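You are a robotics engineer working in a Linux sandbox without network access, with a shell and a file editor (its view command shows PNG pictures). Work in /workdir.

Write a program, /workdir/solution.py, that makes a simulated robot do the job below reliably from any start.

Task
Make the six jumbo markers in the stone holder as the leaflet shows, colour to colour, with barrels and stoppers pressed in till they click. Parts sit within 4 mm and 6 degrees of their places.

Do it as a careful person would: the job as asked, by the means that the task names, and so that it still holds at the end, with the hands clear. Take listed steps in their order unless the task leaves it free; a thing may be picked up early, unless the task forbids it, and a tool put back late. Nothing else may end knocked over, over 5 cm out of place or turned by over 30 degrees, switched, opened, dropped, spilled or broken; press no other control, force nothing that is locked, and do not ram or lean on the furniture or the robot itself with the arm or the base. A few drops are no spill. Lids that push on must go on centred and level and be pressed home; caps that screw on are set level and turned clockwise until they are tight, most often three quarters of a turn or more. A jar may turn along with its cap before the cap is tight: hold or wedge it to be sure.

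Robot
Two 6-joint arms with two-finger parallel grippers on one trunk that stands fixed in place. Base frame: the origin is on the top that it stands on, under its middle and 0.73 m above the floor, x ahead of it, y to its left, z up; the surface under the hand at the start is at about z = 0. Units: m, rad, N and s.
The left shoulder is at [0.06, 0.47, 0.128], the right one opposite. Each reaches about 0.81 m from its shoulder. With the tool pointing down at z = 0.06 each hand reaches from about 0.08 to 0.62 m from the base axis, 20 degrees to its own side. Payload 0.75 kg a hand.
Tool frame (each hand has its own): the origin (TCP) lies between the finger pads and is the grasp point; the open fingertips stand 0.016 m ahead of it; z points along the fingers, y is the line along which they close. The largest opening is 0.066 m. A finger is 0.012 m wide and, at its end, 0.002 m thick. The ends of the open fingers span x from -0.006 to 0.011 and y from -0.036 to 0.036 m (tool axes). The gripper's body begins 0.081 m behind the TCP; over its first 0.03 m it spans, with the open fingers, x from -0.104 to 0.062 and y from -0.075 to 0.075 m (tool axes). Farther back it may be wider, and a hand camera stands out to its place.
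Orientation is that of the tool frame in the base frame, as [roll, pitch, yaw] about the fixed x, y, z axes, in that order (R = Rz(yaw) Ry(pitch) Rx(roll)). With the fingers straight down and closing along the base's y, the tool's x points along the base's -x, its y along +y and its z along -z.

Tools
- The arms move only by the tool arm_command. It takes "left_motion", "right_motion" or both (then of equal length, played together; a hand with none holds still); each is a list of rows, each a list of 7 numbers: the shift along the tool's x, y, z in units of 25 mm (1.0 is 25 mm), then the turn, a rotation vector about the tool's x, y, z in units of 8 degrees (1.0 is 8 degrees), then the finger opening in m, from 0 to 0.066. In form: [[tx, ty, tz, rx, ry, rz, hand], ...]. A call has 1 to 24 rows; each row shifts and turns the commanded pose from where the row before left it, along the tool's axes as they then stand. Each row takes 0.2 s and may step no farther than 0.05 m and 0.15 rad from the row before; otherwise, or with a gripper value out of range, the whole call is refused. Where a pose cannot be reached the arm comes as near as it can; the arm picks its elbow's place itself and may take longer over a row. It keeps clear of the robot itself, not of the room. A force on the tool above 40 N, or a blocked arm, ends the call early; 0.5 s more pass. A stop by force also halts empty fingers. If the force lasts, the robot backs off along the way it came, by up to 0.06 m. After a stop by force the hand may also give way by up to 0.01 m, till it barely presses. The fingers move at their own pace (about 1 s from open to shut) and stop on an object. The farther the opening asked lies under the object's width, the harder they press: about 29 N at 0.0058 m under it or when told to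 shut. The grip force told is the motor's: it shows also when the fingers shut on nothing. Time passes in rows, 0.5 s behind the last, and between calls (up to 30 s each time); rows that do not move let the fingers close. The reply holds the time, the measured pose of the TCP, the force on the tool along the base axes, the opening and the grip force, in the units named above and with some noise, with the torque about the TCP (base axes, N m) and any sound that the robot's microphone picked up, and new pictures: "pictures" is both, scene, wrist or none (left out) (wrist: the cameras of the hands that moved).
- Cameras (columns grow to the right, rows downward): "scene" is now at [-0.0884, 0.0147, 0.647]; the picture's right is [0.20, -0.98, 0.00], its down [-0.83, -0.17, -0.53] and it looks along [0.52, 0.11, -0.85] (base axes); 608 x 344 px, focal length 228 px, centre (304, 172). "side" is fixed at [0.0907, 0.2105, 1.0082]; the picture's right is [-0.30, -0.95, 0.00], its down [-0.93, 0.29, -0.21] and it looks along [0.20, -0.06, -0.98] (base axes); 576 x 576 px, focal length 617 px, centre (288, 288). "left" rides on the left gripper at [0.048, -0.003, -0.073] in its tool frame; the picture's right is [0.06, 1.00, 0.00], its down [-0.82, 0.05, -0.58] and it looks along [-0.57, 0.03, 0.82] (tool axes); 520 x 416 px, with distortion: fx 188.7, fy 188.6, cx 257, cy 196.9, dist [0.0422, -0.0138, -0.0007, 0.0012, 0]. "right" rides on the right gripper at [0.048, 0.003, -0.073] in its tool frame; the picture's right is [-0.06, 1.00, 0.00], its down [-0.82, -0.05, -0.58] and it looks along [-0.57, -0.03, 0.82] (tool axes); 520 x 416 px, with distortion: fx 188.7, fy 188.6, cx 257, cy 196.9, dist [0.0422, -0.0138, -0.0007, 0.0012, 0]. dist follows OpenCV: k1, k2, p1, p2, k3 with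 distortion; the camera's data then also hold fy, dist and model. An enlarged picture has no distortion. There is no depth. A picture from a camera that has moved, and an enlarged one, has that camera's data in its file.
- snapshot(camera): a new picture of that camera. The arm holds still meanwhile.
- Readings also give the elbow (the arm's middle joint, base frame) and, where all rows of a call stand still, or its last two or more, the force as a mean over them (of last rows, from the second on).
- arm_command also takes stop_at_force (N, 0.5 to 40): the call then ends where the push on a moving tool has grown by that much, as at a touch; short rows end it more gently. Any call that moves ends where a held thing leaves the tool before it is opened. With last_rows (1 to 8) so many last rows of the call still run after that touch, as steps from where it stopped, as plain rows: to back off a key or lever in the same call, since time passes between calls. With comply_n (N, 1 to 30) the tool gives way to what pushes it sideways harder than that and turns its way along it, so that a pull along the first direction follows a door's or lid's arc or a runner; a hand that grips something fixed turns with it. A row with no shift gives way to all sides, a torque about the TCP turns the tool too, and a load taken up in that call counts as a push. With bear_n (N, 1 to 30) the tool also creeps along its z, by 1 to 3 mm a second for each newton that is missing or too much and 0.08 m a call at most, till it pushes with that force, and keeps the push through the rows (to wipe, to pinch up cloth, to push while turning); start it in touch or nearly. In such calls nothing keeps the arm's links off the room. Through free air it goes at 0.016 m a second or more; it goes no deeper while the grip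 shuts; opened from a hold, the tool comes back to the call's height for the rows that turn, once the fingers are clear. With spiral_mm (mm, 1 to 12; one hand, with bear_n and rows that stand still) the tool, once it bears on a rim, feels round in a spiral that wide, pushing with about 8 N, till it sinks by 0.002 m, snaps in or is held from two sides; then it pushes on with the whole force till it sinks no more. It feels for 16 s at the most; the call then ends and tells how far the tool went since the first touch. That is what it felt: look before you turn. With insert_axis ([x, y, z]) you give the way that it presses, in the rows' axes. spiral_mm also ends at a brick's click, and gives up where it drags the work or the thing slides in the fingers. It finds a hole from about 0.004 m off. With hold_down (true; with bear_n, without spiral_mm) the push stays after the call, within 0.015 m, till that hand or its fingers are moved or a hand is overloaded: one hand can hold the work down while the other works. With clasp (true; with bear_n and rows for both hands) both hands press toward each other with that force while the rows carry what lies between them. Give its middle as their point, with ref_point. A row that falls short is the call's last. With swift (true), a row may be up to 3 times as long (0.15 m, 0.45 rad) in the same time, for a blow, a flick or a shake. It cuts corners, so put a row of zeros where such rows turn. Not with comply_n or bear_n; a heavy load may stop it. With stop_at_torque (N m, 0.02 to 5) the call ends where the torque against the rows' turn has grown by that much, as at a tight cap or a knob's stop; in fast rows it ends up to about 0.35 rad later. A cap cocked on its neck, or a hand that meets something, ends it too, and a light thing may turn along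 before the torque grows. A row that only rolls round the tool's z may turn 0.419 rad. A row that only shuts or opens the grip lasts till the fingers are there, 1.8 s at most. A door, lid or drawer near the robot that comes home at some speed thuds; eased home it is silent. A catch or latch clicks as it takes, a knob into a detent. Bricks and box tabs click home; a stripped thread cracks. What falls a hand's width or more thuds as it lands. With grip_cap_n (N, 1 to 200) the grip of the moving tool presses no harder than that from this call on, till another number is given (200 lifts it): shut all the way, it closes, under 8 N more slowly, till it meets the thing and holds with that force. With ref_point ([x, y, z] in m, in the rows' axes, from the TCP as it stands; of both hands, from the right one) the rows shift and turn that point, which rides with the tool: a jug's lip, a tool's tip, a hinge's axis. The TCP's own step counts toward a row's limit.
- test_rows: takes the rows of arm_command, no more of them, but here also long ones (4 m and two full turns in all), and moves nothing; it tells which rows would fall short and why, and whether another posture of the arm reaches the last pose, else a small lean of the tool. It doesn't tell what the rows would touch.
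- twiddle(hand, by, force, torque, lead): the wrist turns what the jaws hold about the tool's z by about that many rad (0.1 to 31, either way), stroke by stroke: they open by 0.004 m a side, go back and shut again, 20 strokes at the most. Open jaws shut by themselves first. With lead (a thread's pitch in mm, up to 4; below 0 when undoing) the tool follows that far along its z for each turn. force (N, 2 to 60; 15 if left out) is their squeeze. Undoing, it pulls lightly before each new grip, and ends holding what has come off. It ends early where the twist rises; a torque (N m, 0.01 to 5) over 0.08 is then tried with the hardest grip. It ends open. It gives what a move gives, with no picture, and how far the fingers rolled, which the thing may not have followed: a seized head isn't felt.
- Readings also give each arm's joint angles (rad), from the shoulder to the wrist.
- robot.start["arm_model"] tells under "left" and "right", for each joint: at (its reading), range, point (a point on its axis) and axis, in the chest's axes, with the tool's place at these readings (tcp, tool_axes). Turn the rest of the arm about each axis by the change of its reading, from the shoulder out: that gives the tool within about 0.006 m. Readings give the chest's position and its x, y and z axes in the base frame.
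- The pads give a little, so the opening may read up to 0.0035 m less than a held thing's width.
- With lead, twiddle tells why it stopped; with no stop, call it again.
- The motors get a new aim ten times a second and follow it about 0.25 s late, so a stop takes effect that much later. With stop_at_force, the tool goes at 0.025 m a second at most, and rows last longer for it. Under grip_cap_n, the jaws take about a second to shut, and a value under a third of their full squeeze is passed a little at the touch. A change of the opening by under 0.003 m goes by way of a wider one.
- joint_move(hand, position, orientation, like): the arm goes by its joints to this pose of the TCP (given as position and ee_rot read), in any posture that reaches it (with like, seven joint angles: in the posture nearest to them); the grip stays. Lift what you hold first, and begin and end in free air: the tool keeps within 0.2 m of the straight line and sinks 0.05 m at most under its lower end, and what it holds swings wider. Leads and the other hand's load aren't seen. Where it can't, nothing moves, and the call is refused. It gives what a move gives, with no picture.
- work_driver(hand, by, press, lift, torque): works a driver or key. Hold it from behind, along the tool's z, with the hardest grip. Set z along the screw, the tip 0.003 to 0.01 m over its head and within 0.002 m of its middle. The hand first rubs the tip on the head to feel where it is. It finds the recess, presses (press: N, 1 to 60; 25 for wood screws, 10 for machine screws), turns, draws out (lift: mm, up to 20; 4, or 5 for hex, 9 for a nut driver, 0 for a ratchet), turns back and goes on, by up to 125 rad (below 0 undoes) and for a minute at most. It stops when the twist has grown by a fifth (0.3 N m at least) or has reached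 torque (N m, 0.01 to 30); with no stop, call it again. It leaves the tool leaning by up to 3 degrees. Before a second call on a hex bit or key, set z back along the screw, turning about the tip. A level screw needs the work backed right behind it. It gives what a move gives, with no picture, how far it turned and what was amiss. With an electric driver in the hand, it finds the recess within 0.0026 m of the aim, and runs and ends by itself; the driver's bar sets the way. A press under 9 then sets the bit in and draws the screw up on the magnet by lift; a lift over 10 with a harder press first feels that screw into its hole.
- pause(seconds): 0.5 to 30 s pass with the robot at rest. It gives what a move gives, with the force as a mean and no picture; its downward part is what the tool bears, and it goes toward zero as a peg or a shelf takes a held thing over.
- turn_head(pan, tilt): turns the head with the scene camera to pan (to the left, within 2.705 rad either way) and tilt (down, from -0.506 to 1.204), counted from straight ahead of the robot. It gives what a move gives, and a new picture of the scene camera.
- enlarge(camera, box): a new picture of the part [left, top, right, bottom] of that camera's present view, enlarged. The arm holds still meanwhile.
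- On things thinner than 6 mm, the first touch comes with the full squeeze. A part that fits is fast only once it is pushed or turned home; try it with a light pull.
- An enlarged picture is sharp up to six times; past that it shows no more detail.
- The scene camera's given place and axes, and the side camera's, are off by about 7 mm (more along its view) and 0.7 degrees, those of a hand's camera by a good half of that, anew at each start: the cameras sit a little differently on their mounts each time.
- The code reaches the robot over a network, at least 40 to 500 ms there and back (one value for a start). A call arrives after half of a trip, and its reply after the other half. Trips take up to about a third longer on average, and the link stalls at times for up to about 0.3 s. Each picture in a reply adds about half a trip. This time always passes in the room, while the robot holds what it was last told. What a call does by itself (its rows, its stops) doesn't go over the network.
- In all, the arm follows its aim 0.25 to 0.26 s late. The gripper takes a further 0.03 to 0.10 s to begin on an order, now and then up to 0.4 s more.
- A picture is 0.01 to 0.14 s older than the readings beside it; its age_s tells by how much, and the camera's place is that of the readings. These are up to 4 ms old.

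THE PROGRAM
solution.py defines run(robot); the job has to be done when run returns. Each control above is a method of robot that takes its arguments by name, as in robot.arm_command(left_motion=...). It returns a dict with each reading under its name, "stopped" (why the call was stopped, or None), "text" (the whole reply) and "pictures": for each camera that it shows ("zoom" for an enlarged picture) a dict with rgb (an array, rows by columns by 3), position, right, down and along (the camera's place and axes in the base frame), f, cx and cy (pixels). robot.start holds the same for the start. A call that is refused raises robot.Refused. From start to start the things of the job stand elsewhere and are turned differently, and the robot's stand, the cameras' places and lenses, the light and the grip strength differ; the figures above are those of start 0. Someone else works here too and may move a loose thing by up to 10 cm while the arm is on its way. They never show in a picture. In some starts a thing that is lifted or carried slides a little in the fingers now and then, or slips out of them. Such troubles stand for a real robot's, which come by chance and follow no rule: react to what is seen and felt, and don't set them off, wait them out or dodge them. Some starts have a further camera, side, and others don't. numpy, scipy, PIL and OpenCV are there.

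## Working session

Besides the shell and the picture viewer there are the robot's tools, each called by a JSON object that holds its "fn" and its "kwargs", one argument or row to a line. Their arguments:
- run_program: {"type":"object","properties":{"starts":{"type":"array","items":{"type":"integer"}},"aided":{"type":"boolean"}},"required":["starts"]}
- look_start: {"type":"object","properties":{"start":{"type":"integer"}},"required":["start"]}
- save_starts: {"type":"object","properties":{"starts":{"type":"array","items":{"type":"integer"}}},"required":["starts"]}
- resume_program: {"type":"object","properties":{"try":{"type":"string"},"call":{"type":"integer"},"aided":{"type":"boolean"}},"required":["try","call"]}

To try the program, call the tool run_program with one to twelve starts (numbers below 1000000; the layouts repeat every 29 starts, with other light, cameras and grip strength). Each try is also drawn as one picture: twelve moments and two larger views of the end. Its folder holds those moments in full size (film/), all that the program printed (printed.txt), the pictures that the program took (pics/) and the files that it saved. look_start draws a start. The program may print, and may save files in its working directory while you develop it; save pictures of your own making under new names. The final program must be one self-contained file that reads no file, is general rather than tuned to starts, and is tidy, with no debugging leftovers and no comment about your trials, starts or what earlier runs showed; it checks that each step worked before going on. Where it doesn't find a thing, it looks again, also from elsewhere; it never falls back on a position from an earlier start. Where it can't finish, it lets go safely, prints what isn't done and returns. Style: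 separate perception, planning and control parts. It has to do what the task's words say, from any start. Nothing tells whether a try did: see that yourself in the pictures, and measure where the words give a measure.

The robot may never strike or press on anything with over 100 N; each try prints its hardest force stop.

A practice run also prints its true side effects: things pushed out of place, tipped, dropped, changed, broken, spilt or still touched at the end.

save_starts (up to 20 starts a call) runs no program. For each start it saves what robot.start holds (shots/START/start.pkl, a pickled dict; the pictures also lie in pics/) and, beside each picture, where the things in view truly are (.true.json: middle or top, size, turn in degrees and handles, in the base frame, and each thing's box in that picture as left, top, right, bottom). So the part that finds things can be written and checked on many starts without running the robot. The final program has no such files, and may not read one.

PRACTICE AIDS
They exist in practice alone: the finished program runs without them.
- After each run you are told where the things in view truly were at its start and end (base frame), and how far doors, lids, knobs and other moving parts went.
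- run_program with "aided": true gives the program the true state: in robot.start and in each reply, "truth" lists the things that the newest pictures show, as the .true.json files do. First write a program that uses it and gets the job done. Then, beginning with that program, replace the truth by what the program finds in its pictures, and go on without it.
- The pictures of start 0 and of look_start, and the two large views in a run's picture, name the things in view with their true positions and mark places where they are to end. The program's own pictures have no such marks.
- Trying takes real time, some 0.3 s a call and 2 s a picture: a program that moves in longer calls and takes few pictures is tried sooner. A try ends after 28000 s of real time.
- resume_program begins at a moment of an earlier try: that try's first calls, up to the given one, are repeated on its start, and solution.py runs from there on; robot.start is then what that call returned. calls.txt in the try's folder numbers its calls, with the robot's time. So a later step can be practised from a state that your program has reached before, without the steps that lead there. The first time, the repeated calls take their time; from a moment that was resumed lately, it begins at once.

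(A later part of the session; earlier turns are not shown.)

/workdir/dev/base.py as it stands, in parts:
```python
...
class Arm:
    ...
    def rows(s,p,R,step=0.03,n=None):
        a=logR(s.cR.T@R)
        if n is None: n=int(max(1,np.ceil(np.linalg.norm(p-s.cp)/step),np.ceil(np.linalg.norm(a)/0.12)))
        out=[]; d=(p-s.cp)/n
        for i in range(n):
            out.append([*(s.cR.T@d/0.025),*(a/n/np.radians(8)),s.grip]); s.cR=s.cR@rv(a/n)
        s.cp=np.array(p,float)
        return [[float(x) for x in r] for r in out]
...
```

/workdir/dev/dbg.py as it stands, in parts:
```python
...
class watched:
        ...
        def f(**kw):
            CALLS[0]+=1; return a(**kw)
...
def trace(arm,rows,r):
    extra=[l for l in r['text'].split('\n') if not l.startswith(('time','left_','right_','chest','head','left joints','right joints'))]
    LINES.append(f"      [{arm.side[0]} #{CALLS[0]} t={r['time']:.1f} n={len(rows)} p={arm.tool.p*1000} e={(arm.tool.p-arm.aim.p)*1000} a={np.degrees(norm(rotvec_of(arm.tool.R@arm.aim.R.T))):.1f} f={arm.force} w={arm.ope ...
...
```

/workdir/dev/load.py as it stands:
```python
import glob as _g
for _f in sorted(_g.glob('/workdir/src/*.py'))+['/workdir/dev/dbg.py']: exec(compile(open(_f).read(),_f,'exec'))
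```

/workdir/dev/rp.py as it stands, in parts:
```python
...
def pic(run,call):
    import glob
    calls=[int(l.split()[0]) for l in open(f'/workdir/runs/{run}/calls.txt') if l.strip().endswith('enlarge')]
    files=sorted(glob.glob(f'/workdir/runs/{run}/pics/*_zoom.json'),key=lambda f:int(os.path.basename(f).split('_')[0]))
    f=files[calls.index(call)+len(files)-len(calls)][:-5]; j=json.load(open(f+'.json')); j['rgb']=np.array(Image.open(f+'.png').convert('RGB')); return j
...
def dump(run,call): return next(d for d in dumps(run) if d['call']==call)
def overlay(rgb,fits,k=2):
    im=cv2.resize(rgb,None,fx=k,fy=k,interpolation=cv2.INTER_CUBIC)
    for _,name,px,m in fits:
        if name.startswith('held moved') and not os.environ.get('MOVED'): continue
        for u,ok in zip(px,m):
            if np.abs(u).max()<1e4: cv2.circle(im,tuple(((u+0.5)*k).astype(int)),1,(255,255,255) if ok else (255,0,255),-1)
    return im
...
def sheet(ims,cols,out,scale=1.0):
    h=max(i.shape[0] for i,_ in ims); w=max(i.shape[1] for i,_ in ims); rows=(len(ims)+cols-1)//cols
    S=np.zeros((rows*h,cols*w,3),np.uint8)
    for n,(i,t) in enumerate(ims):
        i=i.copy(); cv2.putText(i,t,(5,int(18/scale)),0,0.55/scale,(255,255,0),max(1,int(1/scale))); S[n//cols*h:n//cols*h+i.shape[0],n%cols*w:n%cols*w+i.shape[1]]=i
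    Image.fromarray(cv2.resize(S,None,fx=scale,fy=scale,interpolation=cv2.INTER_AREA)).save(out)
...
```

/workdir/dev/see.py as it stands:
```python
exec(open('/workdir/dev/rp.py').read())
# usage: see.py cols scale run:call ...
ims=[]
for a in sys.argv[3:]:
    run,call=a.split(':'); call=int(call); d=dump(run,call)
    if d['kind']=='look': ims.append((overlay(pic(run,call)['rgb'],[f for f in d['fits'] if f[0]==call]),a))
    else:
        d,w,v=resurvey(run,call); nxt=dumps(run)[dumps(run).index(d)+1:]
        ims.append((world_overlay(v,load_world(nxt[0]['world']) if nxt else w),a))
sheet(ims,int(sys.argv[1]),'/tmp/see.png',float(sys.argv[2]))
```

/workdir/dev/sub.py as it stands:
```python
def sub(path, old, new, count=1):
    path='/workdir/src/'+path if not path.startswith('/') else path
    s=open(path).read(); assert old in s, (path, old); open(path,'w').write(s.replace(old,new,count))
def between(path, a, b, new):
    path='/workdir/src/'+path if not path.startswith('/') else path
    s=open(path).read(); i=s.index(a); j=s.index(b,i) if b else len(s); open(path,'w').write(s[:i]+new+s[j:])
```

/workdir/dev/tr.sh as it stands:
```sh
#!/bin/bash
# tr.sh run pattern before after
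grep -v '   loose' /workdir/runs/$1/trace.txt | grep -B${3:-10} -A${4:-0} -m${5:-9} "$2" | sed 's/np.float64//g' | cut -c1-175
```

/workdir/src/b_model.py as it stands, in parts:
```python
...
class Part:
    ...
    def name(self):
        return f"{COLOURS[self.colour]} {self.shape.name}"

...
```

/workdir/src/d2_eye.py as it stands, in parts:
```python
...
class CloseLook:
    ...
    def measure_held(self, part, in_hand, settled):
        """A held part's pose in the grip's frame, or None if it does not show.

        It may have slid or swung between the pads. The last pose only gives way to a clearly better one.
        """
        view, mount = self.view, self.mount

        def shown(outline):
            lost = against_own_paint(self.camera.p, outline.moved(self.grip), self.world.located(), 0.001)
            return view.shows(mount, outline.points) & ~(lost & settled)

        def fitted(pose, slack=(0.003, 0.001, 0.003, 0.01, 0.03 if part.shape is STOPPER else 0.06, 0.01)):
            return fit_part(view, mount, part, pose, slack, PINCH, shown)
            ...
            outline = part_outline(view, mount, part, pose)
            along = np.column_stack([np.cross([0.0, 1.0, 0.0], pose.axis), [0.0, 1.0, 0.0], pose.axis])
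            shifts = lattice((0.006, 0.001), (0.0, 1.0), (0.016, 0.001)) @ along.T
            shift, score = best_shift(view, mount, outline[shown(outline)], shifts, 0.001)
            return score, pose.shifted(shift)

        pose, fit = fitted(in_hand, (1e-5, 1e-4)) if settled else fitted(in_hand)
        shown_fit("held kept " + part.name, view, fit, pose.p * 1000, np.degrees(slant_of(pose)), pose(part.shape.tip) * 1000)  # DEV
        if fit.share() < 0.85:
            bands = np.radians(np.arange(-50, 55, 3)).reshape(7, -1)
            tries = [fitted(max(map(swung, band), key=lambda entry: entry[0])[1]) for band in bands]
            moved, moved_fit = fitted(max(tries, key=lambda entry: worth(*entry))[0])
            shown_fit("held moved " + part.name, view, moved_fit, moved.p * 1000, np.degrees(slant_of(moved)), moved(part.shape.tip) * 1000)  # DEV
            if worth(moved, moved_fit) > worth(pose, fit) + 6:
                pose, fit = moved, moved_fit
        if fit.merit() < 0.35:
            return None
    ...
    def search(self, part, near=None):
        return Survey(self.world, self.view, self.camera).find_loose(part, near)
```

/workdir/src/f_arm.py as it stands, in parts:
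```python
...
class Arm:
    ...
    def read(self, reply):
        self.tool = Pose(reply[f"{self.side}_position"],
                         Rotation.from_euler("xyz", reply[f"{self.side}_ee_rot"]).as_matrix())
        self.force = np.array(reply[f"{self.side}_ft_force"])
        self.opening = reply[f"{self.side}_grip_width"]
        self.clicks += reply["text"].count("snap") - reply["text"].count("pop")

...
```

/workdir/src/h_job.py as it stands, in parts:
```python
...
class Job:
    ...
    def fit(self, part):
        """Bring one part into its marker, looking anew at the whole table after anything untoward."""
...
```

```bash
cd /workdir && cat > dev/summ.py <<'E'
import sys,re,glob
# one line per run and kind of part: snaps, pops, depth at the end, hardest push, seated height; then all odd events
for run in sys.argv[1:]:
    L=open(f'/workdir/runs/{run}/trace.txt').read().split('\n'); rows={}; odd=[]; cur=None; call=0
    for l in L:
        m=re.search(r'#(\d+)',l); call=m.group(1) if m else call
        if l.startswith('PUT'): cur=dict(s='',d=0,p=0,low=0); name=' '.join(l.split()[1:3])
        if cur is not None:
            if 'snap' in l: cur['s']+='s'
            if 'pop' in l: cur['s']+='P'
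            if l.startswith('  depth'): cur['d']=float(l.split()[1]); cur['p']=max(cur['p'],float(l.split()[3]))
            if l.startswith('  lowered') and l.split()[1]!='0': cur['low']+=1
            if l.startswith('  SEATED'):
                z=float(l.replace('[',' ').replace(']',' ').split()[-4]); rows.setdefault(name.split()[1],[]).append(f"{name[:2]}:{cur['s']} d{cur['d']:.0f} f{cur['p']:.0f} z{z:.1f}"+(f" r{cur['low']}" if cur['low'] else '')); cur=None
        if l.startswith(('TROUBLE','REPLAN','SEEK')): odd.append(f'#{call} {l[:70]}')
        if l.startswith('PUT') and 'final' not in l: odd.append(f'#{call} relay {name}')
        m=re.search(r'heard: (.*)',l)
        if m and m.group(1).replace('snap','').replace('pop','').strip(' ,'): odd.append(f'#{call} HEARD {m.group(1)}')
    print(run)
    if '-q' not in run:
        for k,v in rows.items(): print('  ',k[:4],' | '.join(v))
    print('   ','; '.join(odd))
E
python3 dev/summ.py 018_start103{1,2,3,4}
```

```text
018_start1031
   barr re:s d30 f12 z140.7 | or:s d29 f8 z141.3 | ye:s d30 f12 z140.9 | gr:s d30 f8 z140.8 | bl:s d30 f15 z140.8 | pu:s d30 f11 z140.8
   ink re: d36 f1 z140.4 | or: d33 f0 z141.6 | ye: d35 f0 z141.1 | gr: d35 f2 z140.7 r1 | bl: d35 f1 z141.0 | pu: d37 f1 z140.7
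   stop re:s d8 f5 z152.1 | or:s d9 f2 z153.4 | ye:s d9 f5 z153.2 | gr:s d9 f5 z152.7 | bl:s d9 f5 z152.9 r1 | pu:s d9 f4 z152.8 r1
    #197 REPLAN put; #222 REPLAN put; #878 TROUBLE the purple stopper is not where it was 
018_start1032
   barr re:s d31 f14 z140.6 | or:s d30 f17 z140.9 | ye:s d30 f10 z140.8 | gr:s d30 f8 z140.6 | bl:s d31 f10 z140.7 | pu:s d31 f14 z140.6
   ink re: d36 f2 z140.5 | or: d37 f0 z140.9 | ye: d33 f1 z141.0 | gr: d37 f1 z140.6 | bl: d34 f1 z140.9 | pu: d33 f2 z140.5
   stop re:s d9 f6 z152.3 r1 | or:s d10 f6 z152.8 | ye:s d10 f5 z153.2 | gr:s d10 f14 z152.8 r2 | bl:s d10 f7 z153.2 r1 | pu:s d8 f4 z152.3
    #379 relay orange ink; #662 relay red stopper; #880 REPLAN take
018_start1033
   barr re:s d31 f10 z140.7 | or:s d30 f9 z140.8 | ye:s d31 f8 z140.8 | gr:s d31 f13 z140.7 | bl:s d29 f7 z140.9 | pu:s d30 f8 z140.6
   ink re: d38 f0 z140.4 | or: d38 f0 z141.0 | ye: d34 f0 z140.7 | gr: d34 f1 z140.1 | bl: d38 f0 z140.7 | pu: d37 f1 z140.2
   stop re:s d9 f19 z152.2 r1 | or:s d10 f4 z152.8 | ye:s d9 f3 z152.8 r1 | gr:s d8 f6 z151.8 r1 | bl:s d8 f5 z152.7 | pu:s d10 f5 z152.2
    #845 TROUBLE the right hand met something on its way down 
018_start1034
   barr re:s d31 f8 z140.9 r1 | or:s d30 f8 z141.2 | ye:s d30 f9 z140.8 | gr:s d31 f13 z140.7 | bl:s d31 f8 z140.7 | pu:s d31 f12 z140.8 r1
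   ink re: d36 f0 z140.7 | or: d36 f0 z141.2 | ye: d34 f0 z140.9 | gr: d38 f0 z140.7 | bl: d33 f0 z140.7 | pu: d33 f0 z140.6
   stop re:s d8 f2 z152.6 r2 | or:s d9 f6 z153.3 | ye:s d9 f5 z152.5 r1 | gr:s d9 f15 z152.6 | bl:s d9 f6 z152.6 | pu:s d10 f3 z152.5
    #822 TROUBLE there is no way to take the purple stopper where it seems to b; #829 TROUBLE there is no way to take the purple stopper where it seems to b; #834 TROUBLE there is no way to take the purple stopper where it seems to b; #839 SEEK purple stopper [ 0.4  -0.2   0.01]; #867 relay purple stopper
```

View /workdir/runs/018_start1031/film.png

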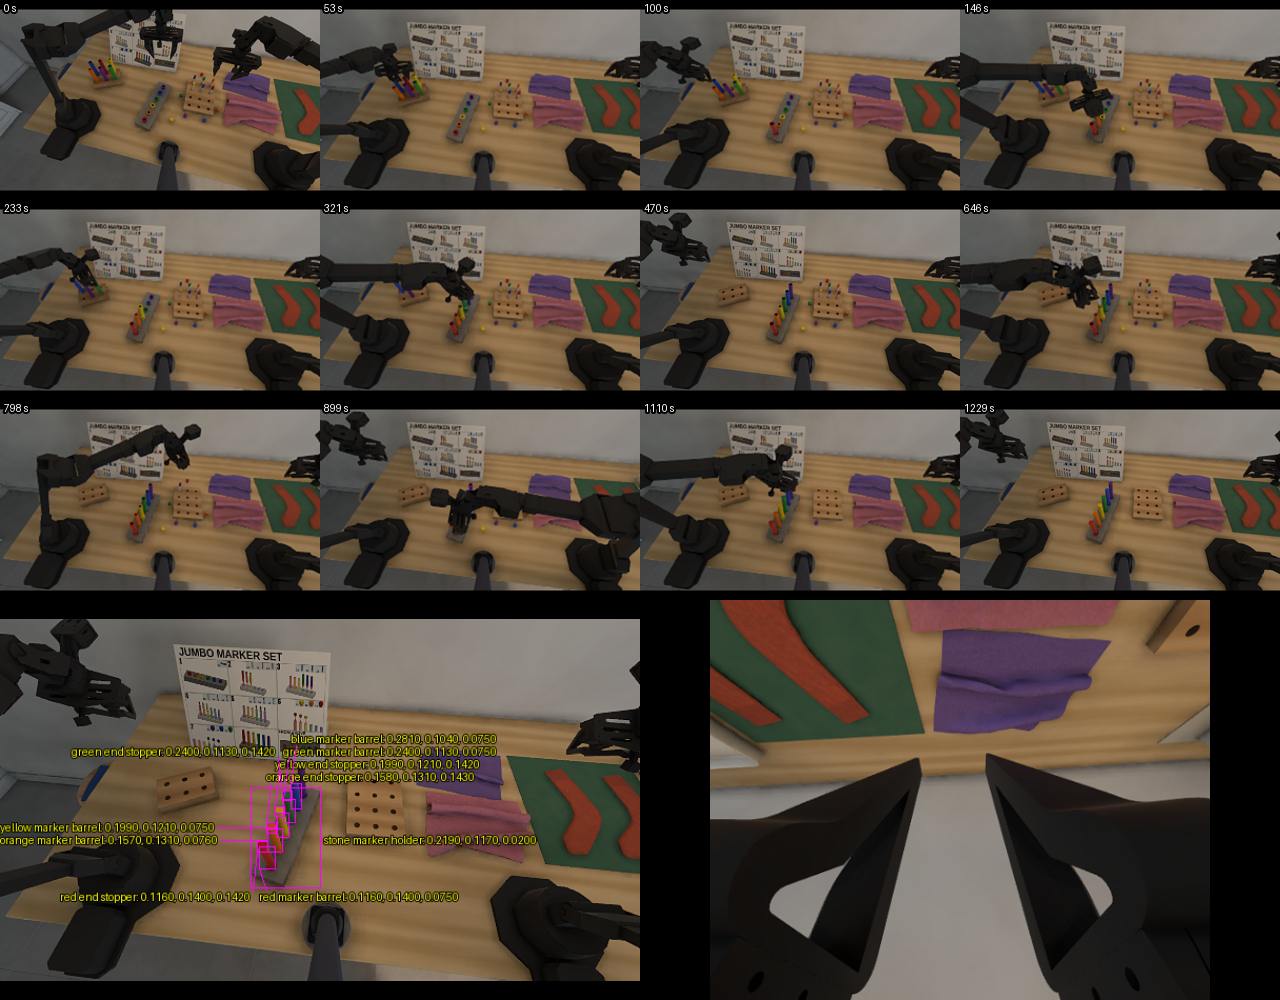

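```bash
cd /workdir && dev/tr.sh 018_start1031 "REPLAN put" 7 2 2 | cut -c1-160; echo; dev/tr.sh 018_start1031 "TROUBLE" 9 12 1| cut -c1-160; echo ======; dev/tr.sh 018_start1033 "TROUBLE" 32 0 1 | cut -c1-160
```

```text
      [l #192 t=262.7 n=1 p=[246.1 118.9 150.3] e=[ 0.19 -2.15  8.36] a=1.1 f=[ 1.7 -1.5 11.1] w=16.9]  
  depth 10.6 push 8.8 tip [  0.51  -2.24 -10.58] top [  1.14   0.24 -10.61]
      [l #193 t=263.9 n=2 p=[245.9 118.7 150.3] e=[-0.68 -1.52  4.36] a=0.9 f=[ 1.9 -2.1  7.4] w=16.8]  
      [l #194 t=264.8 n=1 p=[246.7 118.5 158.9] e=[-1.28  0.93 -1.04] a=0.5 f=[-3.3  4.6 -2. ] w=16.8]  
      [l #195 t=265.8 n=1 p=[246.6 118.1 168. ] e=[-0.82  0.39 -3.94] a=0.2 f=[-1.5  1.7 -2.7] w=16.8]  
      [l #196 t=266.7 n=1 p=[246.5 118.2 177.4] e=[-0.43  0.07 -6.54] a=0.5 f=[-0.3 -0.1 -3.8] w=16.8]  
      [l #197 t=267.6 n=1 p=[246.1 118.3 187. ] e=[-0.41 -0.18 -8.94] a=0.8 f=[ 0.4 -1.3 -4. ] w=16.8]  
REPLAN put
PUT green barrel left 0.4 final
      [l #198 t=268.7 n=1 p=[245.9 118.8 206. ] e=[-0.2   0.5  -5.96] a=0.7 f=[-0.5  1.2 -3.7] w=16.8]  
--
      [l #217 t=289.0 n=1 p=[245.6 121.5 150.3] e=[2.25 0.87 9.79] a=1.3 f=[-0.9  3.3 11.3] w=16.9]  
  depth 9.7 push 9.3 tip [-0.21 -1.39 -9.63] top [ 0.9   2.32 -9.69]
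      [l #218 t=290.4 n=3 p=[245.4 121.1 150.2] e=[-0.   -0.85 -0.5 ] a=0.3 f=[ 0.7 -0.8  1.1] w=16.9]  
      [l #219 t=291.3 n=1 p=[245.9 120.1 160.7] e=[-0.91  0.8  -4.  ] a=0.5 f=[-0.9  1.2 -3.3] w=16.9]  
      [l #220 t=292.3 n=1 p=[245.6 119.9 169.2] e=[-0.86 -0.1  -7.5 ] a=0.9 f=[ 0.8 -0.9 -4.3] w=16.9]  
      [l #221 t=293.2 n=1 p=[245.  120.4 180.4] e=[-1.32 -0.44 -8.3 ] a=1.0 f=[ 0.  -1.7 -4. ] w=16.9]  
      [l #222 t=294.2 n=1 p=[245.5 121.2 192.4] e=[-1.1  -0.13 -8.3 ] a=1.0 f=[-0.3 -1.9 -3.4] w=16.9]  
REPLAN put
PUT green barrel left 0.5 final
      [l #223 t=295.8 n=4 p=[244.7 122.5 307. ] e=[-0.8   1.3   0.11] a=0.4 f=[-4.1  5.6 -5.3] w=16.8]  

      [l #875 t=1150.4 n=1 p=[198.4 -46.   45. ] e=[-0.35 -1.76  5.63] a=0.5 f=[0.1 0.  2.6] w=33.3]  
      [l #876 t=1151.3 n=1 p=[198.6 -46.1  41.2] e=[-0.29 -2.21  5.55] a=0.5 f=[ 0.  -1.4  2.9] w=33.3]  
      [l #877 t=1152.3 n=1 p=[198.7 -45.2  39.4] e=[-0.24 -1.7   5.75] a=0.5 f=[ 0.5 -0.7  1.5] w=33.3]  
  lowered 0 [-0.02 -0.12 -1.16]
  LOOK #878 left span 0.006
    locate core rack 30 1.0 [ 0.35 -0.67 -0.46] [-0.09 -0.02  0.1 ] 1
  offset left [-10.24  -3.07   1.69] [ 2.88  0.47 -7.19]
    measure purple stopper 5 0.08 [3.86 3.65 0.94] [0.   0.01 1.  ]
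  found purple stopper 0.0 []
TROUBLE the purple stopper is not where it was 
      [l #879 t=1155.6 n=8 p=[197.9 -44.3 255.3] e=[-0.8   0.9  -5.79] a=0.8 f=[ 0.   3.  -2.4] w=33.3]  
      [l #880 t=1160.4 n=20 p=[333.3 469.1 258.7] e=[-0.6  -0.09 -2.41] a=0.8 f=[ 4.1 -0.7  3.4] w=33.3]  
SURVEY #885
  block holder [0.22 0.12 0.  ] 464 0.85 17
  block core rack [ 0.32 -0.1   0.  ] 214 0.99 0
  block barrel rack [0.31 0.43 0.  ] 117 0.97 0
  found purple stopper 1.1 [1.1, 0.69, 0.69, 0.67, 0.64, 0.62, 0.0, 0.0]
TAKE purple stopper left 0.7 [0.21 0.04 0.02] [0. 0. 1.]
      [l #886 t=1173.3 n=23 p=[209.3  38.4 261.2] e=[-3.07  1.75  2.37] a=0.6 f=[-0.6  8.5 -4. ] w=33.3]  
      [l #887 t=1175.2 n=6 p=[210.7  36.3 115.8] e=[-1.67 -0.35  7.25] a=0.7 f=[ 0.5 -1.1  2.8] w=33.3]  
  LOOK #888 left span 0.016
    locate holder 206 0.88 [ 4.18  0.06 -0.35] [ 0.74  0.32 -0.02] 1
======
  LOOK #827 left span 0.006
    locate holder 203 0.91 [0.04 0.69 0.14] [0.01 0.06 0.03] 1
  offset left [-0.57  8.01  0.32] [0.3  1.   1.67]
    measure blue stopper 46 0.96 [-0.2   0.17 -0.14] [-0.01  0.01  1.  ]
  SEATED blue stopper [ 62.54  -0.27 152.74] [-0.02  0.    1.  ]
TAKE purple stopper right 6.7 [ 0.34 -0.12  0.02] [0. 0. 1.]
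      [l #828 t=1124.9 n=3 p=[310.2   5.4 267.7] e=[-0.6  -0.8  -1.26] a=0.3 f=[-2.7  6.9 -3.6] w=33.9]  
      [l #829 t=1128.8 n=15 p=[334.2 465.6 264.6] e=[ 0.13  1.38 -4.37] a=1.0 f=[ 3.9 -0.1  4.3] w=33.9]  
      [r #830 t=1134.5 n=36 p=[ 383.4 -255.6  281.2] e=[  36.76 -127.86   17.79] a=33.8 f=[-4.4 -2.7 -4.8] w=33.7]  
      [r #831 t=1137.7 n=36 p=[ 348.4 -130.3  262.6] e=[ 1.76 -2.56 -0.81] a=0.2 f=[-4.  -4.8 -3.7] w=33.7]  
      [r #832 t=1139.7 n=6 p=[ 349.5 -129.4   91.1] e=[ 2.86 -1.66  2.73] a=0.4 f=[0.8 0.  2.7] w=33.7]  
  LOOK #833 right span 0.016
    locate core rack 16 1.0 [ 1.82  6.74 13.49] [-0.11  0.03  0.02] 1
  found purple stopper 0.99 [0.99, 0.55, 0.37, 0.33, 0.32]
      [r #834 t=1142.3 n=1 p=[ 348.5 -129.1   90.3] e=[ 3.24 -2.74 -0.82] a=0.3 f=[-1.9 -2.2 -0.4] w=33.7]  
      [r #835 t=1143.3 n=1 p=[ 350.1 -126.7   69.5] e=[ 4.84 -0.34  3.97] a=0.4 f=[ 0.3 -0.6  2.2] w=33.7]  
  LOOK #836 right span 0.006
    locate core rack 16 1.0 [-0.38  3.95 10.13] [-0.11  0.03 -0.01] 0
    measure purple stopper 51 0.94 [ 0.6  -0.17  0.25] [0.01 0.04 1.  ]
  eased [0. 0.] -2.9833475338209134 -2.9833475338209134
      [r #837 t=1145.3 n=1 p=[ 345.2 -127.5   53. ] e=[ 3.81 -1.24  4.38] a=0.4 f=[ 0.4 -0.3  2.1] w=33.7]  
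      [r #838 t=1146.4 n=1 p=[ 346.1 -126.2   44.5] e=[ 4.18 -0.75  3.72] a=0.4 f=[0.7 0.2 2.9] w=33.7]  
      [r #839 t=1147.4 n=1 p=[ 345.7 -126.5   42.2] e=[ 3.93 -0.85  4.58] a=0.4 f=[0.5 0.9 3.2] w=33.7]  
      [r #840 t=1148.5 n=1 p=[ 346.1 -126.3   39.4] e=[ 4.28 -0.6   3.78] a=0.4 f=[0.  0.  2.5] w=33.7]  
  lowered 0 [-0.3  -0.29 -0.65]
  LOOK #841 right span 0.006
    locate core rack 0 0.0 [0. 0. 0.] [0. 0. 0.] 1
    measure purple stopper 56 1.0 [ 0.16 -0.2  -0.19] [0.01 0.07 1.  ]
      [r #842 t=1150.3 n=1 p=[ 346.5 -125.3   33.3] e=[4.75 0.65 5.3 ] a=0.6 f=[0.7 0.3 3.6] w=33.7]  
      [r #843 t=1151.3 n=1 p=[ 346.3 -124.7   31.5] e=[5.05 2.62 7.78] a=1.0 f=[0.1 1.  5.9] w=33.4]  
      [r #844 t=1152.4 n=1 p=[ 346.4 -123.9   30.4] e=[5.5  5.38 9.99] a=1.5 f=[1.3 2.7 8.9] w=33.4]  
      [r #845 t=1153.4 n=1 p=[ 346.1 -123.7   29.4] e=[ 5.67  8.33 11.72] a=2.0 f=[ 3.1  5.  12.5] w=33.5]  
TROUBLE the right hand met something on its way down 
```

```bash
cd /workdir && grep -v '^      \[\|   loose' runs/018_start1034/trace.txt | sed -n '/LOOK #822/,/LOOK #880/p' | cut -c1-150 | head -70
```

```text
  LOOK #822 left span 0.006
    locate holder 474 0.89 [-0.5   0.11  0.61] [ 0.01 -0.03 -0.04] 1
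  offset left [-4.48 -6.61  1.88] [ 0.84 -0.89  0.93]
    measure blue stopper 43 0.9 [ 1.01 -0.73 -0.03] [-0.  0.  1.]
  SEATED blue stopper [ 62.19  -1.32 152.56] [0. 0. 1.]
TROUBLE there is no way to take the purple stopper where it seems to be 
SURVEY #829
  block holder [0.36 0.12 0.  ] 479 0.84 17
  block core rack [ 0.31 -0.12  0.  ] 189 0.87 0
  block barrel rack [0.31 0.41 0.  ] 135 0.99 0
  found purple stopper 0.64 [0.64, 0.4, 0.28, 0.28, 0.0, 0.0, 0.0, 0.0]
TROUBLE there is no way to take the purple stopper where it seems to be 
SURVEY #834
  block holder [0.36 0.12 0.  ] 473 0.83 17
  block core rack [ 0.31 -0.12  0.  ] 189 0.87 0
  block barrel rack [0.31 0.41 0.  ] 134 0.99 0
  found purple stopper 0.68 [0.68, 0.44, 0.44, 0.43, 0.4, 0.28, 0.0, 0.0]
TROUBLE there is no way to take the purple stopper where it seems to be 
SURVEY #839
  block holder [0.36 0.12 0.  ] 476 0.83 17
  block core rack [ 0.31 -0.12  0.  ] 189 0.87 0
  block barrel rack [0.31 0.41 0.  ] 136 0.99 0
  found purple stopper 0.44 [0.44, 0.2, 0.08, 0.06, 0.0, 0.0, 0.0, 0.0]
SEEK purple stopper [ 0.4  -0.2   0.01]
  LOOK #842 left span 0.016
    locate holder 382 0.93 [-0.26 -1.03  0.41] [ 0.32 -0.05  0.1 ] 1
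  offset left [-4.83 -8.74  1.65] [ 1.28 -0.66  1.35]
  bore purple barrel 38 38
  LOOK #847 right span 0.016
    locate core rack 98 0.76 [2.01 2.99 0.79] [-0.09  0.2   0.02] 1
  offset right [-2.87 -2.23  0.81] [-0.16 -1.66 -0.72]
  found purple stopper 1.06 [1.06, 0.73, 0.68, 0.68, 0.6, 0.32, 0.29, 0.0]
TAKE purple stopper right 4.7 [ 0.4  -0.2   0.02] [ 0.   -0.01  1.  ]
  LOOK #850 right span 0.016
    locate core rack 68 0.82 [-2.89 -1.07 -0.48] [-0.11 -0.45 -0.68] 1
  offset right [-3.58 -3.65 -0.26] [ 2.21 -0.6  -0.49]
  found purple stopper 0.84 [0.84, 0.64, 0.61, 0.55, 0.35, 0.33, 0.31, 0.29]
  LOOK #853 right span 0.006
    locate core rack 35 0.67 [ 0.6  -0.2   1.96] [-0.2  -0.04  0.  ] 1
  offset right [-2.94 -4.05  1.46] [ 2.23 -0.39 -0.5 ]
    measure purple stopper 48 0.75 [-0.22 -1.42  2.47] [-0.  0.  1.]
  eased [-0.5 -1. ] 3.6607746771232 -0.17795575028732188
  lowered 0 [-0.48  1.14  0.43]
  LOOK #859 right span 0.006
    locate core rack 16 0.73 [ 0.49 -2.05  1.1 ] [-0.18 -0.1   0.04] 1
    measure purple stopper 63 0.98 [ 0.06 -0.99  2.47] [-0.01  0.    1.  ]
  lowered 0 [ 0.07  0.25 -0.06]
  took purple stopper [-4.81 -0.22  7.24] 18.669814313930875 [-0.32  0.01 -0.95]
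PUT purple stopper right 0.0 [0.25 0.01 0.02]
  LOOK #871 right span 0.016
    held kept purple stopper 50 0.94 [-5.68 -0.04  8.36] 20.58 [ 1.7  -0.2  28.02]
  LOOK #874 right span 0.016
    held kept purple stopper 50 0.94 [-5.7  -0.01  8.4 ] 20.59 [ 1.69 -0.25 28.05]
  lowered 0 [ 0.07 -0.45 -0.58]
TAKE purple stopper left 0.2 [0.25 0.01 0.02] [0. 0. 1.]
  LOOK #894 left span 0.016
    locate holder 20 1.0 [-1.22  0.05  1.02] [ 0.07 -0.02  0.1 ] 1
  found purple stopper 1.08 [1.08, 0.67, 0.53, 0.52, 0.15]
  LOOK #897 left span 0.006
    locate holder 8 1.0 [-0.07 -0.92  0.62] [-0.03 -0.02 -0.04] 1
    measure purple stopper 62 0.97 [-0.29 -0.    0.58] [0.   0.01 1.  ]
  eased [0. 0.] 10.891206524044494 10.891206524044494
  lowered 0 [ 0.37 -0.39  1.23]
  LOOK #902 left span 0.006
    locate holder 0 0.0 [0. 0. 0.] [0. 0. 0.] 1
    measure purple stopper 65 0.98 [-0.29 -0.36 -0.27] [-0.01  0.01  1.  ]
  lowered 0 [-0.13  0.49 -0.95]
  took purple stopper [-2.    0.76  7.68] 26.015165141557578 [-0.44  0.   -0.9 ]
PUT purple stopper left 0.0 final
  LOOK #909 left span 0.016
```

```bash
cd /workdir && dev/tr.sh 018_start1031 "REPLAN put" 42 0 1 | head -36 | cut -c1-160; python3 dev/see.py 3 0.5 018_start1031:181 018_start1031:845 2>&1 | tail -1; grep -n "LOOK #\(17[0-9]\|18[0-9]\|20[0-9]\|21[0-9]\) " runs/018_start1031/trace.txt
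```

```text
      [l #174 t=240.3 n=1 p=[312.4 372.4 168.5] e=[-2.9  -1.31 -6.29] a=0.9 f=[ 1.3 -0.9 -4.2] w=17.0]  
PUT green barrel left 0.4 final
      [l #175 t=241.6 n=2 p=[310.9 372.4 206.1] e=[-1.5  0.  -6.2] a=0.8 f=[ 1.1 -1.2 -3. ] w=17.0]  
      [l #176 t=245.5 n=16 p=[261.6 126.5 212.9] e=[-0.99  1.67  0.53] a=0.6 f=[-4.6  5.1 -2.4] w=17.0]  
  LOOK #177 left span 0.016
    held kept green barrel 130 0.86 [-4.16  0.12 -4.47] 17.52 [ 34.97   0.54 119.5 ]
    locate holder 316 0.95 [ 0.31 -3.79  2.4 ] [-0.29  0.18 -0.37] 1
  offset left [-8.74 -2.49  6.98] [-3.25 -3.97 -4.02]
      [l #178 t=248.0 n=1 p=[245.5 116.6 211. ] e=[ 0.75 -1.71 -1.88] a=0.3 f=[ 2.2 -3.7  2.1] w=17.0]  
      [l #179 t=248.9 n=1 p=[245.3 117.1 197.1] e=[ 0.55 -1.21  2.13] a=0.3 f=[ 2.  -2.8  2.2] w=17.0]  
  LOOK #180 left span 0.006
    held kept green barrel 132 0.87 [-4.16  0.12 -4.47] 17.52 [ 34.98   0.46 119.49]
    locate holder 338 0.94 [-0.4  0.4 -0.9] [0.17 0.22 0.19] 1
  offset left [-9.24 -2.12  6.2 ] [-3.06 -4.09 -4.26]
      [l #181 t=251.1 n=1 p=[244.7 118.3 182.3] e=[-0.07 -0.51  2.93] a=0.4 f=[ 1.4 -3.4  2.6] w=17.0]  
      [l #182 t=252.1 n=1 p=[245.1 117.7 177.3] e=[ 0.04 -1.05  5.39] a=0.8 f=[ 0.4 -0.9  1.5] w=17.0]  
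      [l #183 t=253.0 n=1 p=[244.7 118.7 171.8] e=[-0.04 -1.24  4.61] a=0.7 f=[ 1.1 -1.2  2.9] w=17.0]  
      [l #184 t=253.9 n=1 p=[244.7 118.9 170. ] e=[-0.11 -1.09  4.81] a=0.8 f=[0.4 0.5 1.5] w=17.0]  
      [l #185 t=254.9 n=1 p=[244.9 118.7 168.3] e=[ 0.04 -1.3   5.11] a=0.8 f=[ 0.2 -0.4  2.3] w=17.0]  
  lowered 0 [-0.1   0.21  0.43]
  LOOK #186 left span 0.006
    held kept green barrel 106 0.77 [-4.16  0.12 -4.47] 17.52 [ 34.98   0.46 119.5 ]
    held moved green barrel 127 0.91 [-4.4   0.11 -4.08] 16.75 [ 33.07   0.45 120.4 ]
    locate holder 300 0.93 [ 0.31 -0.28  0.26] [ 0.06 -0.09  0.36] 1
  offset left [-8.64 -2.69  6.34] [-3.15 -3.98 -4.61]
      [l #187 t=258.0 n=1 p=[245.4 119.8 165.3] e=[-0.28 -1.74  5.36] a=0.8 f=[ 0.5 -1.6  2. ] w=17.0]  
      [l #188 t=258.9 n=1 p=[245.4 120.5 162.3] e=[-0.48 -1.34  4.36] a=0.8 f=[ 0.3 -0.5  1.9] w=16.9]  
  lowered 0 [ 0.41 -0.09  0.09]
  depth -1.4 push -0.4 tip [-0.41  0.09  1.41] top [0.44 1.82 1.39]
      [l #189 t=259.9 n=1 p=[245.5 120.3 160.6] e=[-0.58 -1.5   5.66] a=0.9 f=[ 0.5 -1.4  1.8] w=16.9]  
  depth 0.3 push -0.5 tip [ 0.03 -0.23 -0.29] top [ 0.53  1.62 -0.31]
      [l #190 t=260.9 n=1 p=[245.1 121.  157. ] e=[-0.96 -0.9   5.06] a=0.7 f=[ 0.6 -0.9  2.2] w=16.9]  
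  depth 3.9 push -0.1 tip [-0.7   0.86 -3.9 ] top [ 0.14  2.31 -3.91]
      [l #191 t=261.8 n=1 p=[246.1 120.  152.4] e=[-0.22 -1.3   5.46] a=0.8 f=[ 0.4 -0.6  2. ] w=16.9]  
  depth 8.5 push -0.3 tip [ 0.52 -0.31 -8.5 ] top [ 1.13  1.31 -8.51]
      [l #192 t=262.7 n=1 p=[246.1 118.9 150.3] e=[ 0.19 -2.15  8.36] a=1.1 f=[ 1.7 -1.5 11.1] w=16.9]  
StopIteration
417:  LOOK #177 left span 0.016
423:  LOOK #180 left span 0.006
433:  LOOK #186 left span 0.006
459:  LOOK #200 left span 0.016
465:  LOOK #203 left span 0.006
475:  LOOK #209 left span 0.006
```

```bash
cd /workdir && MOVED=1 python3 - <<'E'
exec(open('/workdir/dev/rp.py').read())
ims=[]
for run,call in (('018_start1031',180),('018_start1031',186),('018_start1031',209)):
    d=dump(run,call); rgb=pic(run,call)['rgb']
    for nm in ('held kept','held moved'):
        fits=[f for f in d['fits'] if f[0]==call and f[1].startswith(nm)]
        if fits: ims.append((overlay(rgb,fits,4)[300:1300,750:1350],f'{call} {nm}'))
sheet(ims,5,'/tmp/see.png',0.6)
E
sed -n 457,497p runs/018_start1031/trace.txt | grep -v '^      \[' | cut -c1-150
```

```text
  LOOK #200 left span 0.016
    held kept green barrel 136 0.92 [-4.33  0.27 -4.63] 18.23 [ 36.33  -0.79 118.84]
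    locate holder 294 0.93 [ 0.27 -1.51  1.77] [-0.22  0.25 -0.32] 1
  offset left [-8.89 -2.13  6.84] [-3.17 -4.02 -4.02]
  LOOK #203 left span 0.006
    held kept green barrel 132 0.89 [-4.4   0.26 -4.54] 18.3 [ 36.41  -0.6  118.89]
    locate holder 335 0.94 [-0.11 -0.14  0.04] [0.09 0.1  0.21] 1
  offset left [-8.97 -2.39  6.92] [-3.1  -4.06 -4.26]
  lowered 0 [ 0.19 -0.88  0.27]
  LOOK #209 left span 0.006
    held kept green barrel 110 0.81 [-4.4   0.26 -4.54] 18.3 [ 36.41  -0.6  118.89]
    held moved green barrel 126 0.92 [-4.63  0.24 -4.18] 17.38 [ 34.2   -0.47 119.89]
    locate holder 305 0.93 [ 0.35 -0.35  0.24] [ 0.03 -0.07  0.38] 1
  offset left [-8.32 -3.09  7.07] [-3.22 -3.98 -4.62]
  lowered 0 [-0.24 -0.96  0.37]
  depth -1.1 push -0.2 tip [0.24 0.96 1.13] top [1.81 3.18 1.1 ]
  depth -0.3 push -0.9 tip [ 0.91 -0.2   0.34] top [2.2  2.59 0.31]
  depth 2.3 push -0.7 tip [ 0.92 -0.22 -2.25] top [ 2.1   2.8  -2.29]
  depth 6.1 push -0.3 tip [ 1.5  -0.82 -6.04] top [ 2.29  2.72 -6.09]
  depth 9.6 push 5.9 tip [ 0.6  -0.38 -9.54] top [ 1.49  3.22 -9.59]
  depth 9.7 push 9.3 tip [-0.21 -1.39 -9.63] top [ 0.9   2.32 -9.69]
```

View /tmp/see.png

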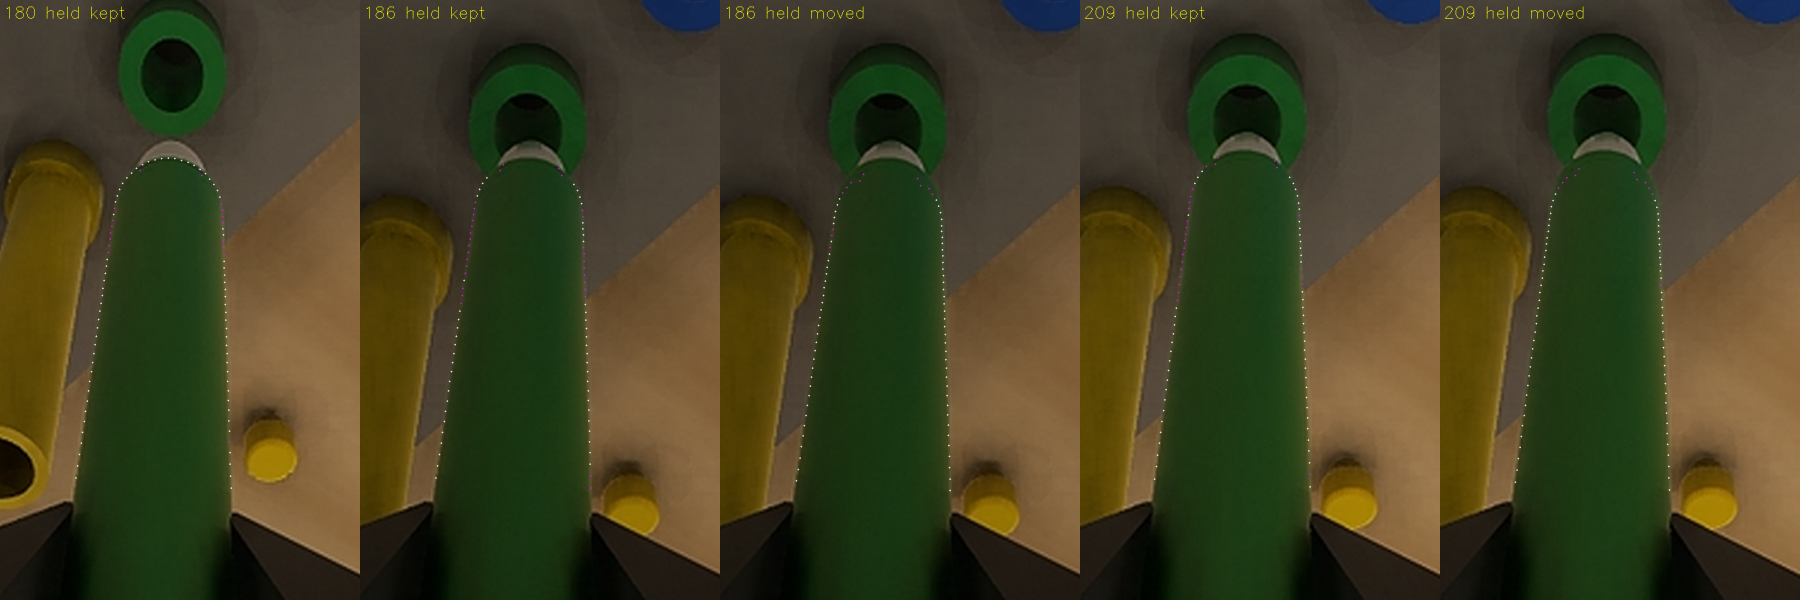

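```bash
cd /workdir && cat > /tmp/t4.py <<'E'
import re,glob,numpy as np
for pat in ('017','018'):
    S={}
    for f in sorted(glob.glob(f'/workdir/runs/{pat}_start*/trace.txt')):
        L=open(f).read().split('\n'); prev=None; prevtip=None
        for i,l in enumerate(L):
            if l.startswith('    held kept'):
                kind=l.split()[3]; nums=l.replace('ink core','ink').replace('[',' ').replace(']',' ').split()
                share=float(nums[5]); tip=np.array(list(map(float,nums[-3:])))
                settled=any(x.startswith('  lowered') for x in L[i-2:i])
                mv=L[i+1].replace('ink core','ink').replace('[',' ').replace(']',' ').split() if L[i+1].startswith('    held moved') else None
                if settled:
                    S.setdefault(kind,[]).append(share)
                    if share<0.68: print(f[-20:-10],L[i-1].split()[1],kind,'prev',prev,'kept',share,'moved',mv and mv[5],mv and np.round(np.array(list(map(float,mv[-3:])))-tip,1))
                prev=share
    for k,v in S.items(): print(pat,k,len(v),np.percentile(v,[0,5,25,50]))
E
python3 /tmp/t4.py
```

```text
_start1019 #322 ink prev 0.72 kept 0.63 moved 0.9 [-47.    0.3 -29.1]
_start1020 #752 stopper prev 0.82 kept 0.65 moved 0.71 [-0.   0.1  0.1]
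_start1022 #401 ink prev 0.79 kept 0.66 moved 0.67 [ 0.  -0.   0.1]
_start1025 #478 ink prev 0.72 kept 0.65 moved 0.88 [-46.4   0.4 -29. ]
_start1025 #522 ink prev 0.8 kept 0.66 moved 0.67 [-0.1 -0.  -0.1]
_start1029 #818 stopper prev 0.87 kept 0.67 moved 0.88 [ 2.   0.  -3.9]
_start1030 #826 stopper prev 0.7 kept 0.3 moved 0.61 [-0.3  0.4 -0.1]
_start1030 #855 stopper prev 0.78 kept 0.3 moved 0.62 [ 0.   0.6 -0.9]
017 barrel 72 [0.81  0.831 0.9   0.93 ]
017 ink 80 [0.63   0.6885 0.7975 0.835 ]
017 stopper 97 [0.3  0.69 0.79 0.85]
_start1032 #621 ink prev 0.65 kept 0.64 moved 0.62 [-0.1  0.1  0. ]
_start1032 #835 stopper prev 0.6 kept 0.62 moved 0.65 [-0.1  0.   0.2]
_start1034 #342 ink prev 0.69 kept 0.65 moved 0.69 [-0.2  0.  -0.1]
_start1034 #532 ink prev 0.6 kept 0.5 moved 0.5 [-0.2  0.1  0. ]
_start1034 #576 ink prev 0.57 kept 0.55 moved 0.52 [-0.1  0.   0. ]
018 barrel 26 [0.77   0.82   0.9125 0.935 ]
018 ink 25 [0.5   0.568 0.82  0.93 ]
018 stopper 24 [0.62   0.7375 0.8275 0.9   ]
```

```bash
cd /workdir && MOVED=1 python3 - <<'E'
exec(open('/workdir/dev/rp.py').read())
ims=[]
for run,call in (('018_start1034',532),('018_start1034',576),('018_start1032',621),('018_start1032',835)):
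    d=dump(run,call); rgb=pic(run,call)['rgb']
    fits=[f for f in d['fits'] if f[0]==call and f[1].startswith('held kept')]
    ims.append((overlay(rgb,fits,3)[250:1200,500:1100],f'{call}'))
sheet(ims,4,'/tmp/see.png',0.65)
E
```

```text
(no output)
```

View /tmp/see.png

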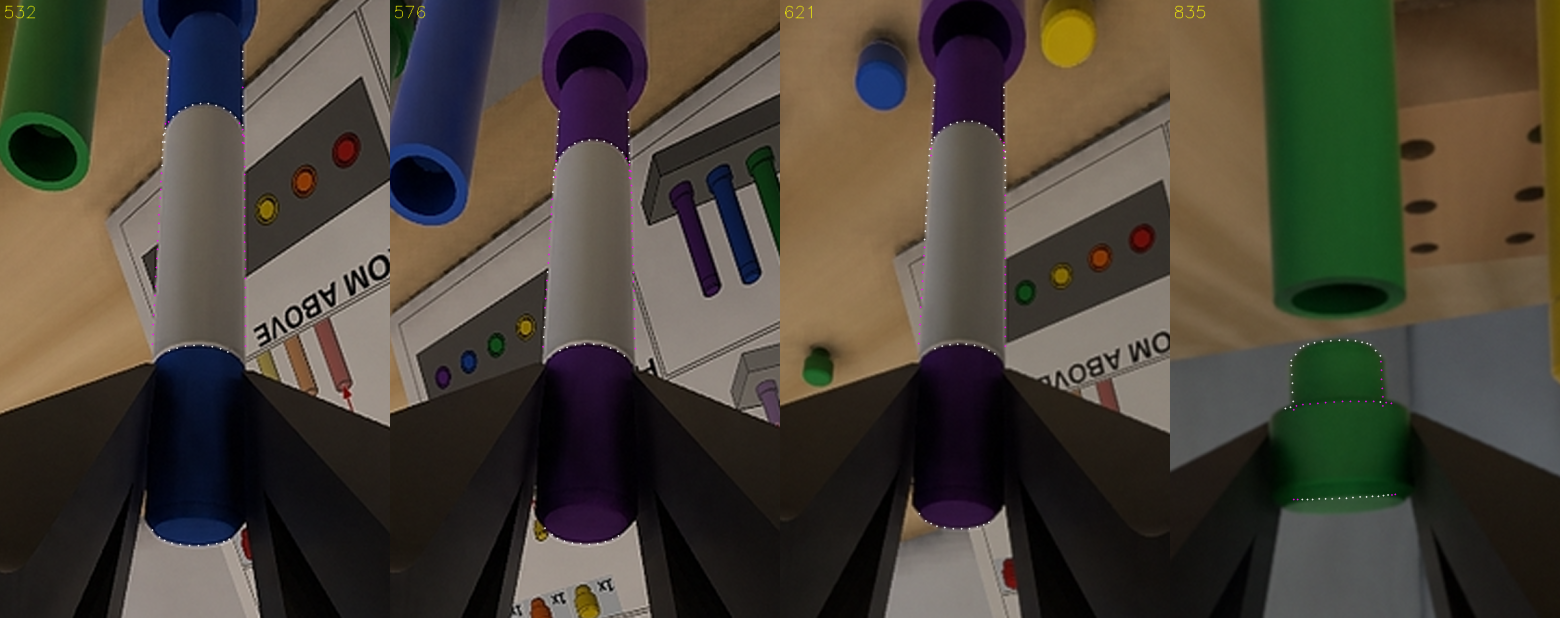

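```bash
cd /workdir && python3 - <<'E'
exec(open('/workdir/dev/sub.py').read())
sub('d2_eye.py','if fit.share() < 0.85:','if fit.share() < (0.55 if settled else 0.85):')
sub('d2_eye.py','''        It may have slid or swung between the pads. The last pose only gives way to a clearly better one.
''','''        It may have slid or swung between the pads. The last pose only gives way to a clearly better one,
        the more so once it is settled: right over its hole, the part is hard to tell from what it goes into.
''')
E
grep -v '^      \[\|   loose' runs/018_start1033/trace.txt | sed -n '/TROUBLE/,$p' | cut -c1-150 | head -24; python3 dev/see.py 2 0.75 018_start1033:833 018_start1033:841 018_start1033:$(grep -A40 TROUBLE runs/018_start1033/trace.txt | grep -o 'SURVEY #[0-9]*' | head -1 | tr -dc 0-9) 018_start1033:$(sed -n '/TROUBLE/,$p' runs/018_start1033/trace.txt | grep -o 'LOOK #[0-9]*' | sed -n 3p | tr -dc 0-9)
```

```text
TROUBLE the right hand met something on its way down 
SURVEY #853
  block holder [0.28 0.07 0.  ] 493 0.82 17
  block core rack [ 0.32 -0.21  0.  ] 213 0.98 0
  block barrel rack [0.23 0.33 0.  ] 116 0.96 0
  found purple stopper 0.84 [0.84, 0.72, 0.66, 0.53, 0.5, 0.0, 0.0, -0.0]
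TAKE purple stopper right 2.8 [ 0.34 -0.12  0.02] [0. 0. 1.]
  LOOK #856 right span 0.016
    locate core rack 28 0.58 [-3.96 -5.49 -1.31] [ 1.57 -1.86 -0.79] 1
  found purple stopper 0.9 [0.9, 0.65, 0.53, 0.44, -0.0]
  LOOK #859 right span 0.006
    locate core rack 18 0.4 [-1.16  0.3  -0.21] [ 0.11 -0.27 -0.32] 1
    measure purple stopper 40 0.95 [ 0.44 -0.89  0.97] [ 0. -0.  1.]
  eased [0. 0.] -2.9845596202840214 -2.9845596202840214
  lowered 0 [ 1.1   0.67 -0.23]
  LOOK #864 right span 0.006
    locate core rack 17 0.59 [-1.05  0.85 -1.48] [ 0.29 -0.47  0.24] 1
    measure purple stopper 36 0.9 [ 0.46 -0.04  0.35] [ 0.01 -0.01  1.  ]
  lowered 0 [-0.54  0.43 -1.02]
  took purple stopper [-1.83  1.71  7.46] 17.7900931488307 [-0.31 -0.02 -0.95]
PUT purple stopper right 0.4 final
  LOOK #875 right span 0.016
    held kept purple stopper 49 0.91 [-1.95 -0.01  7.31] 19.63 [ 5.1  -0.11 27.09]
    locate holder 342 0.88 [-0.4   1.68  2.12] [-0.36  0.15 -0.07] 1
```

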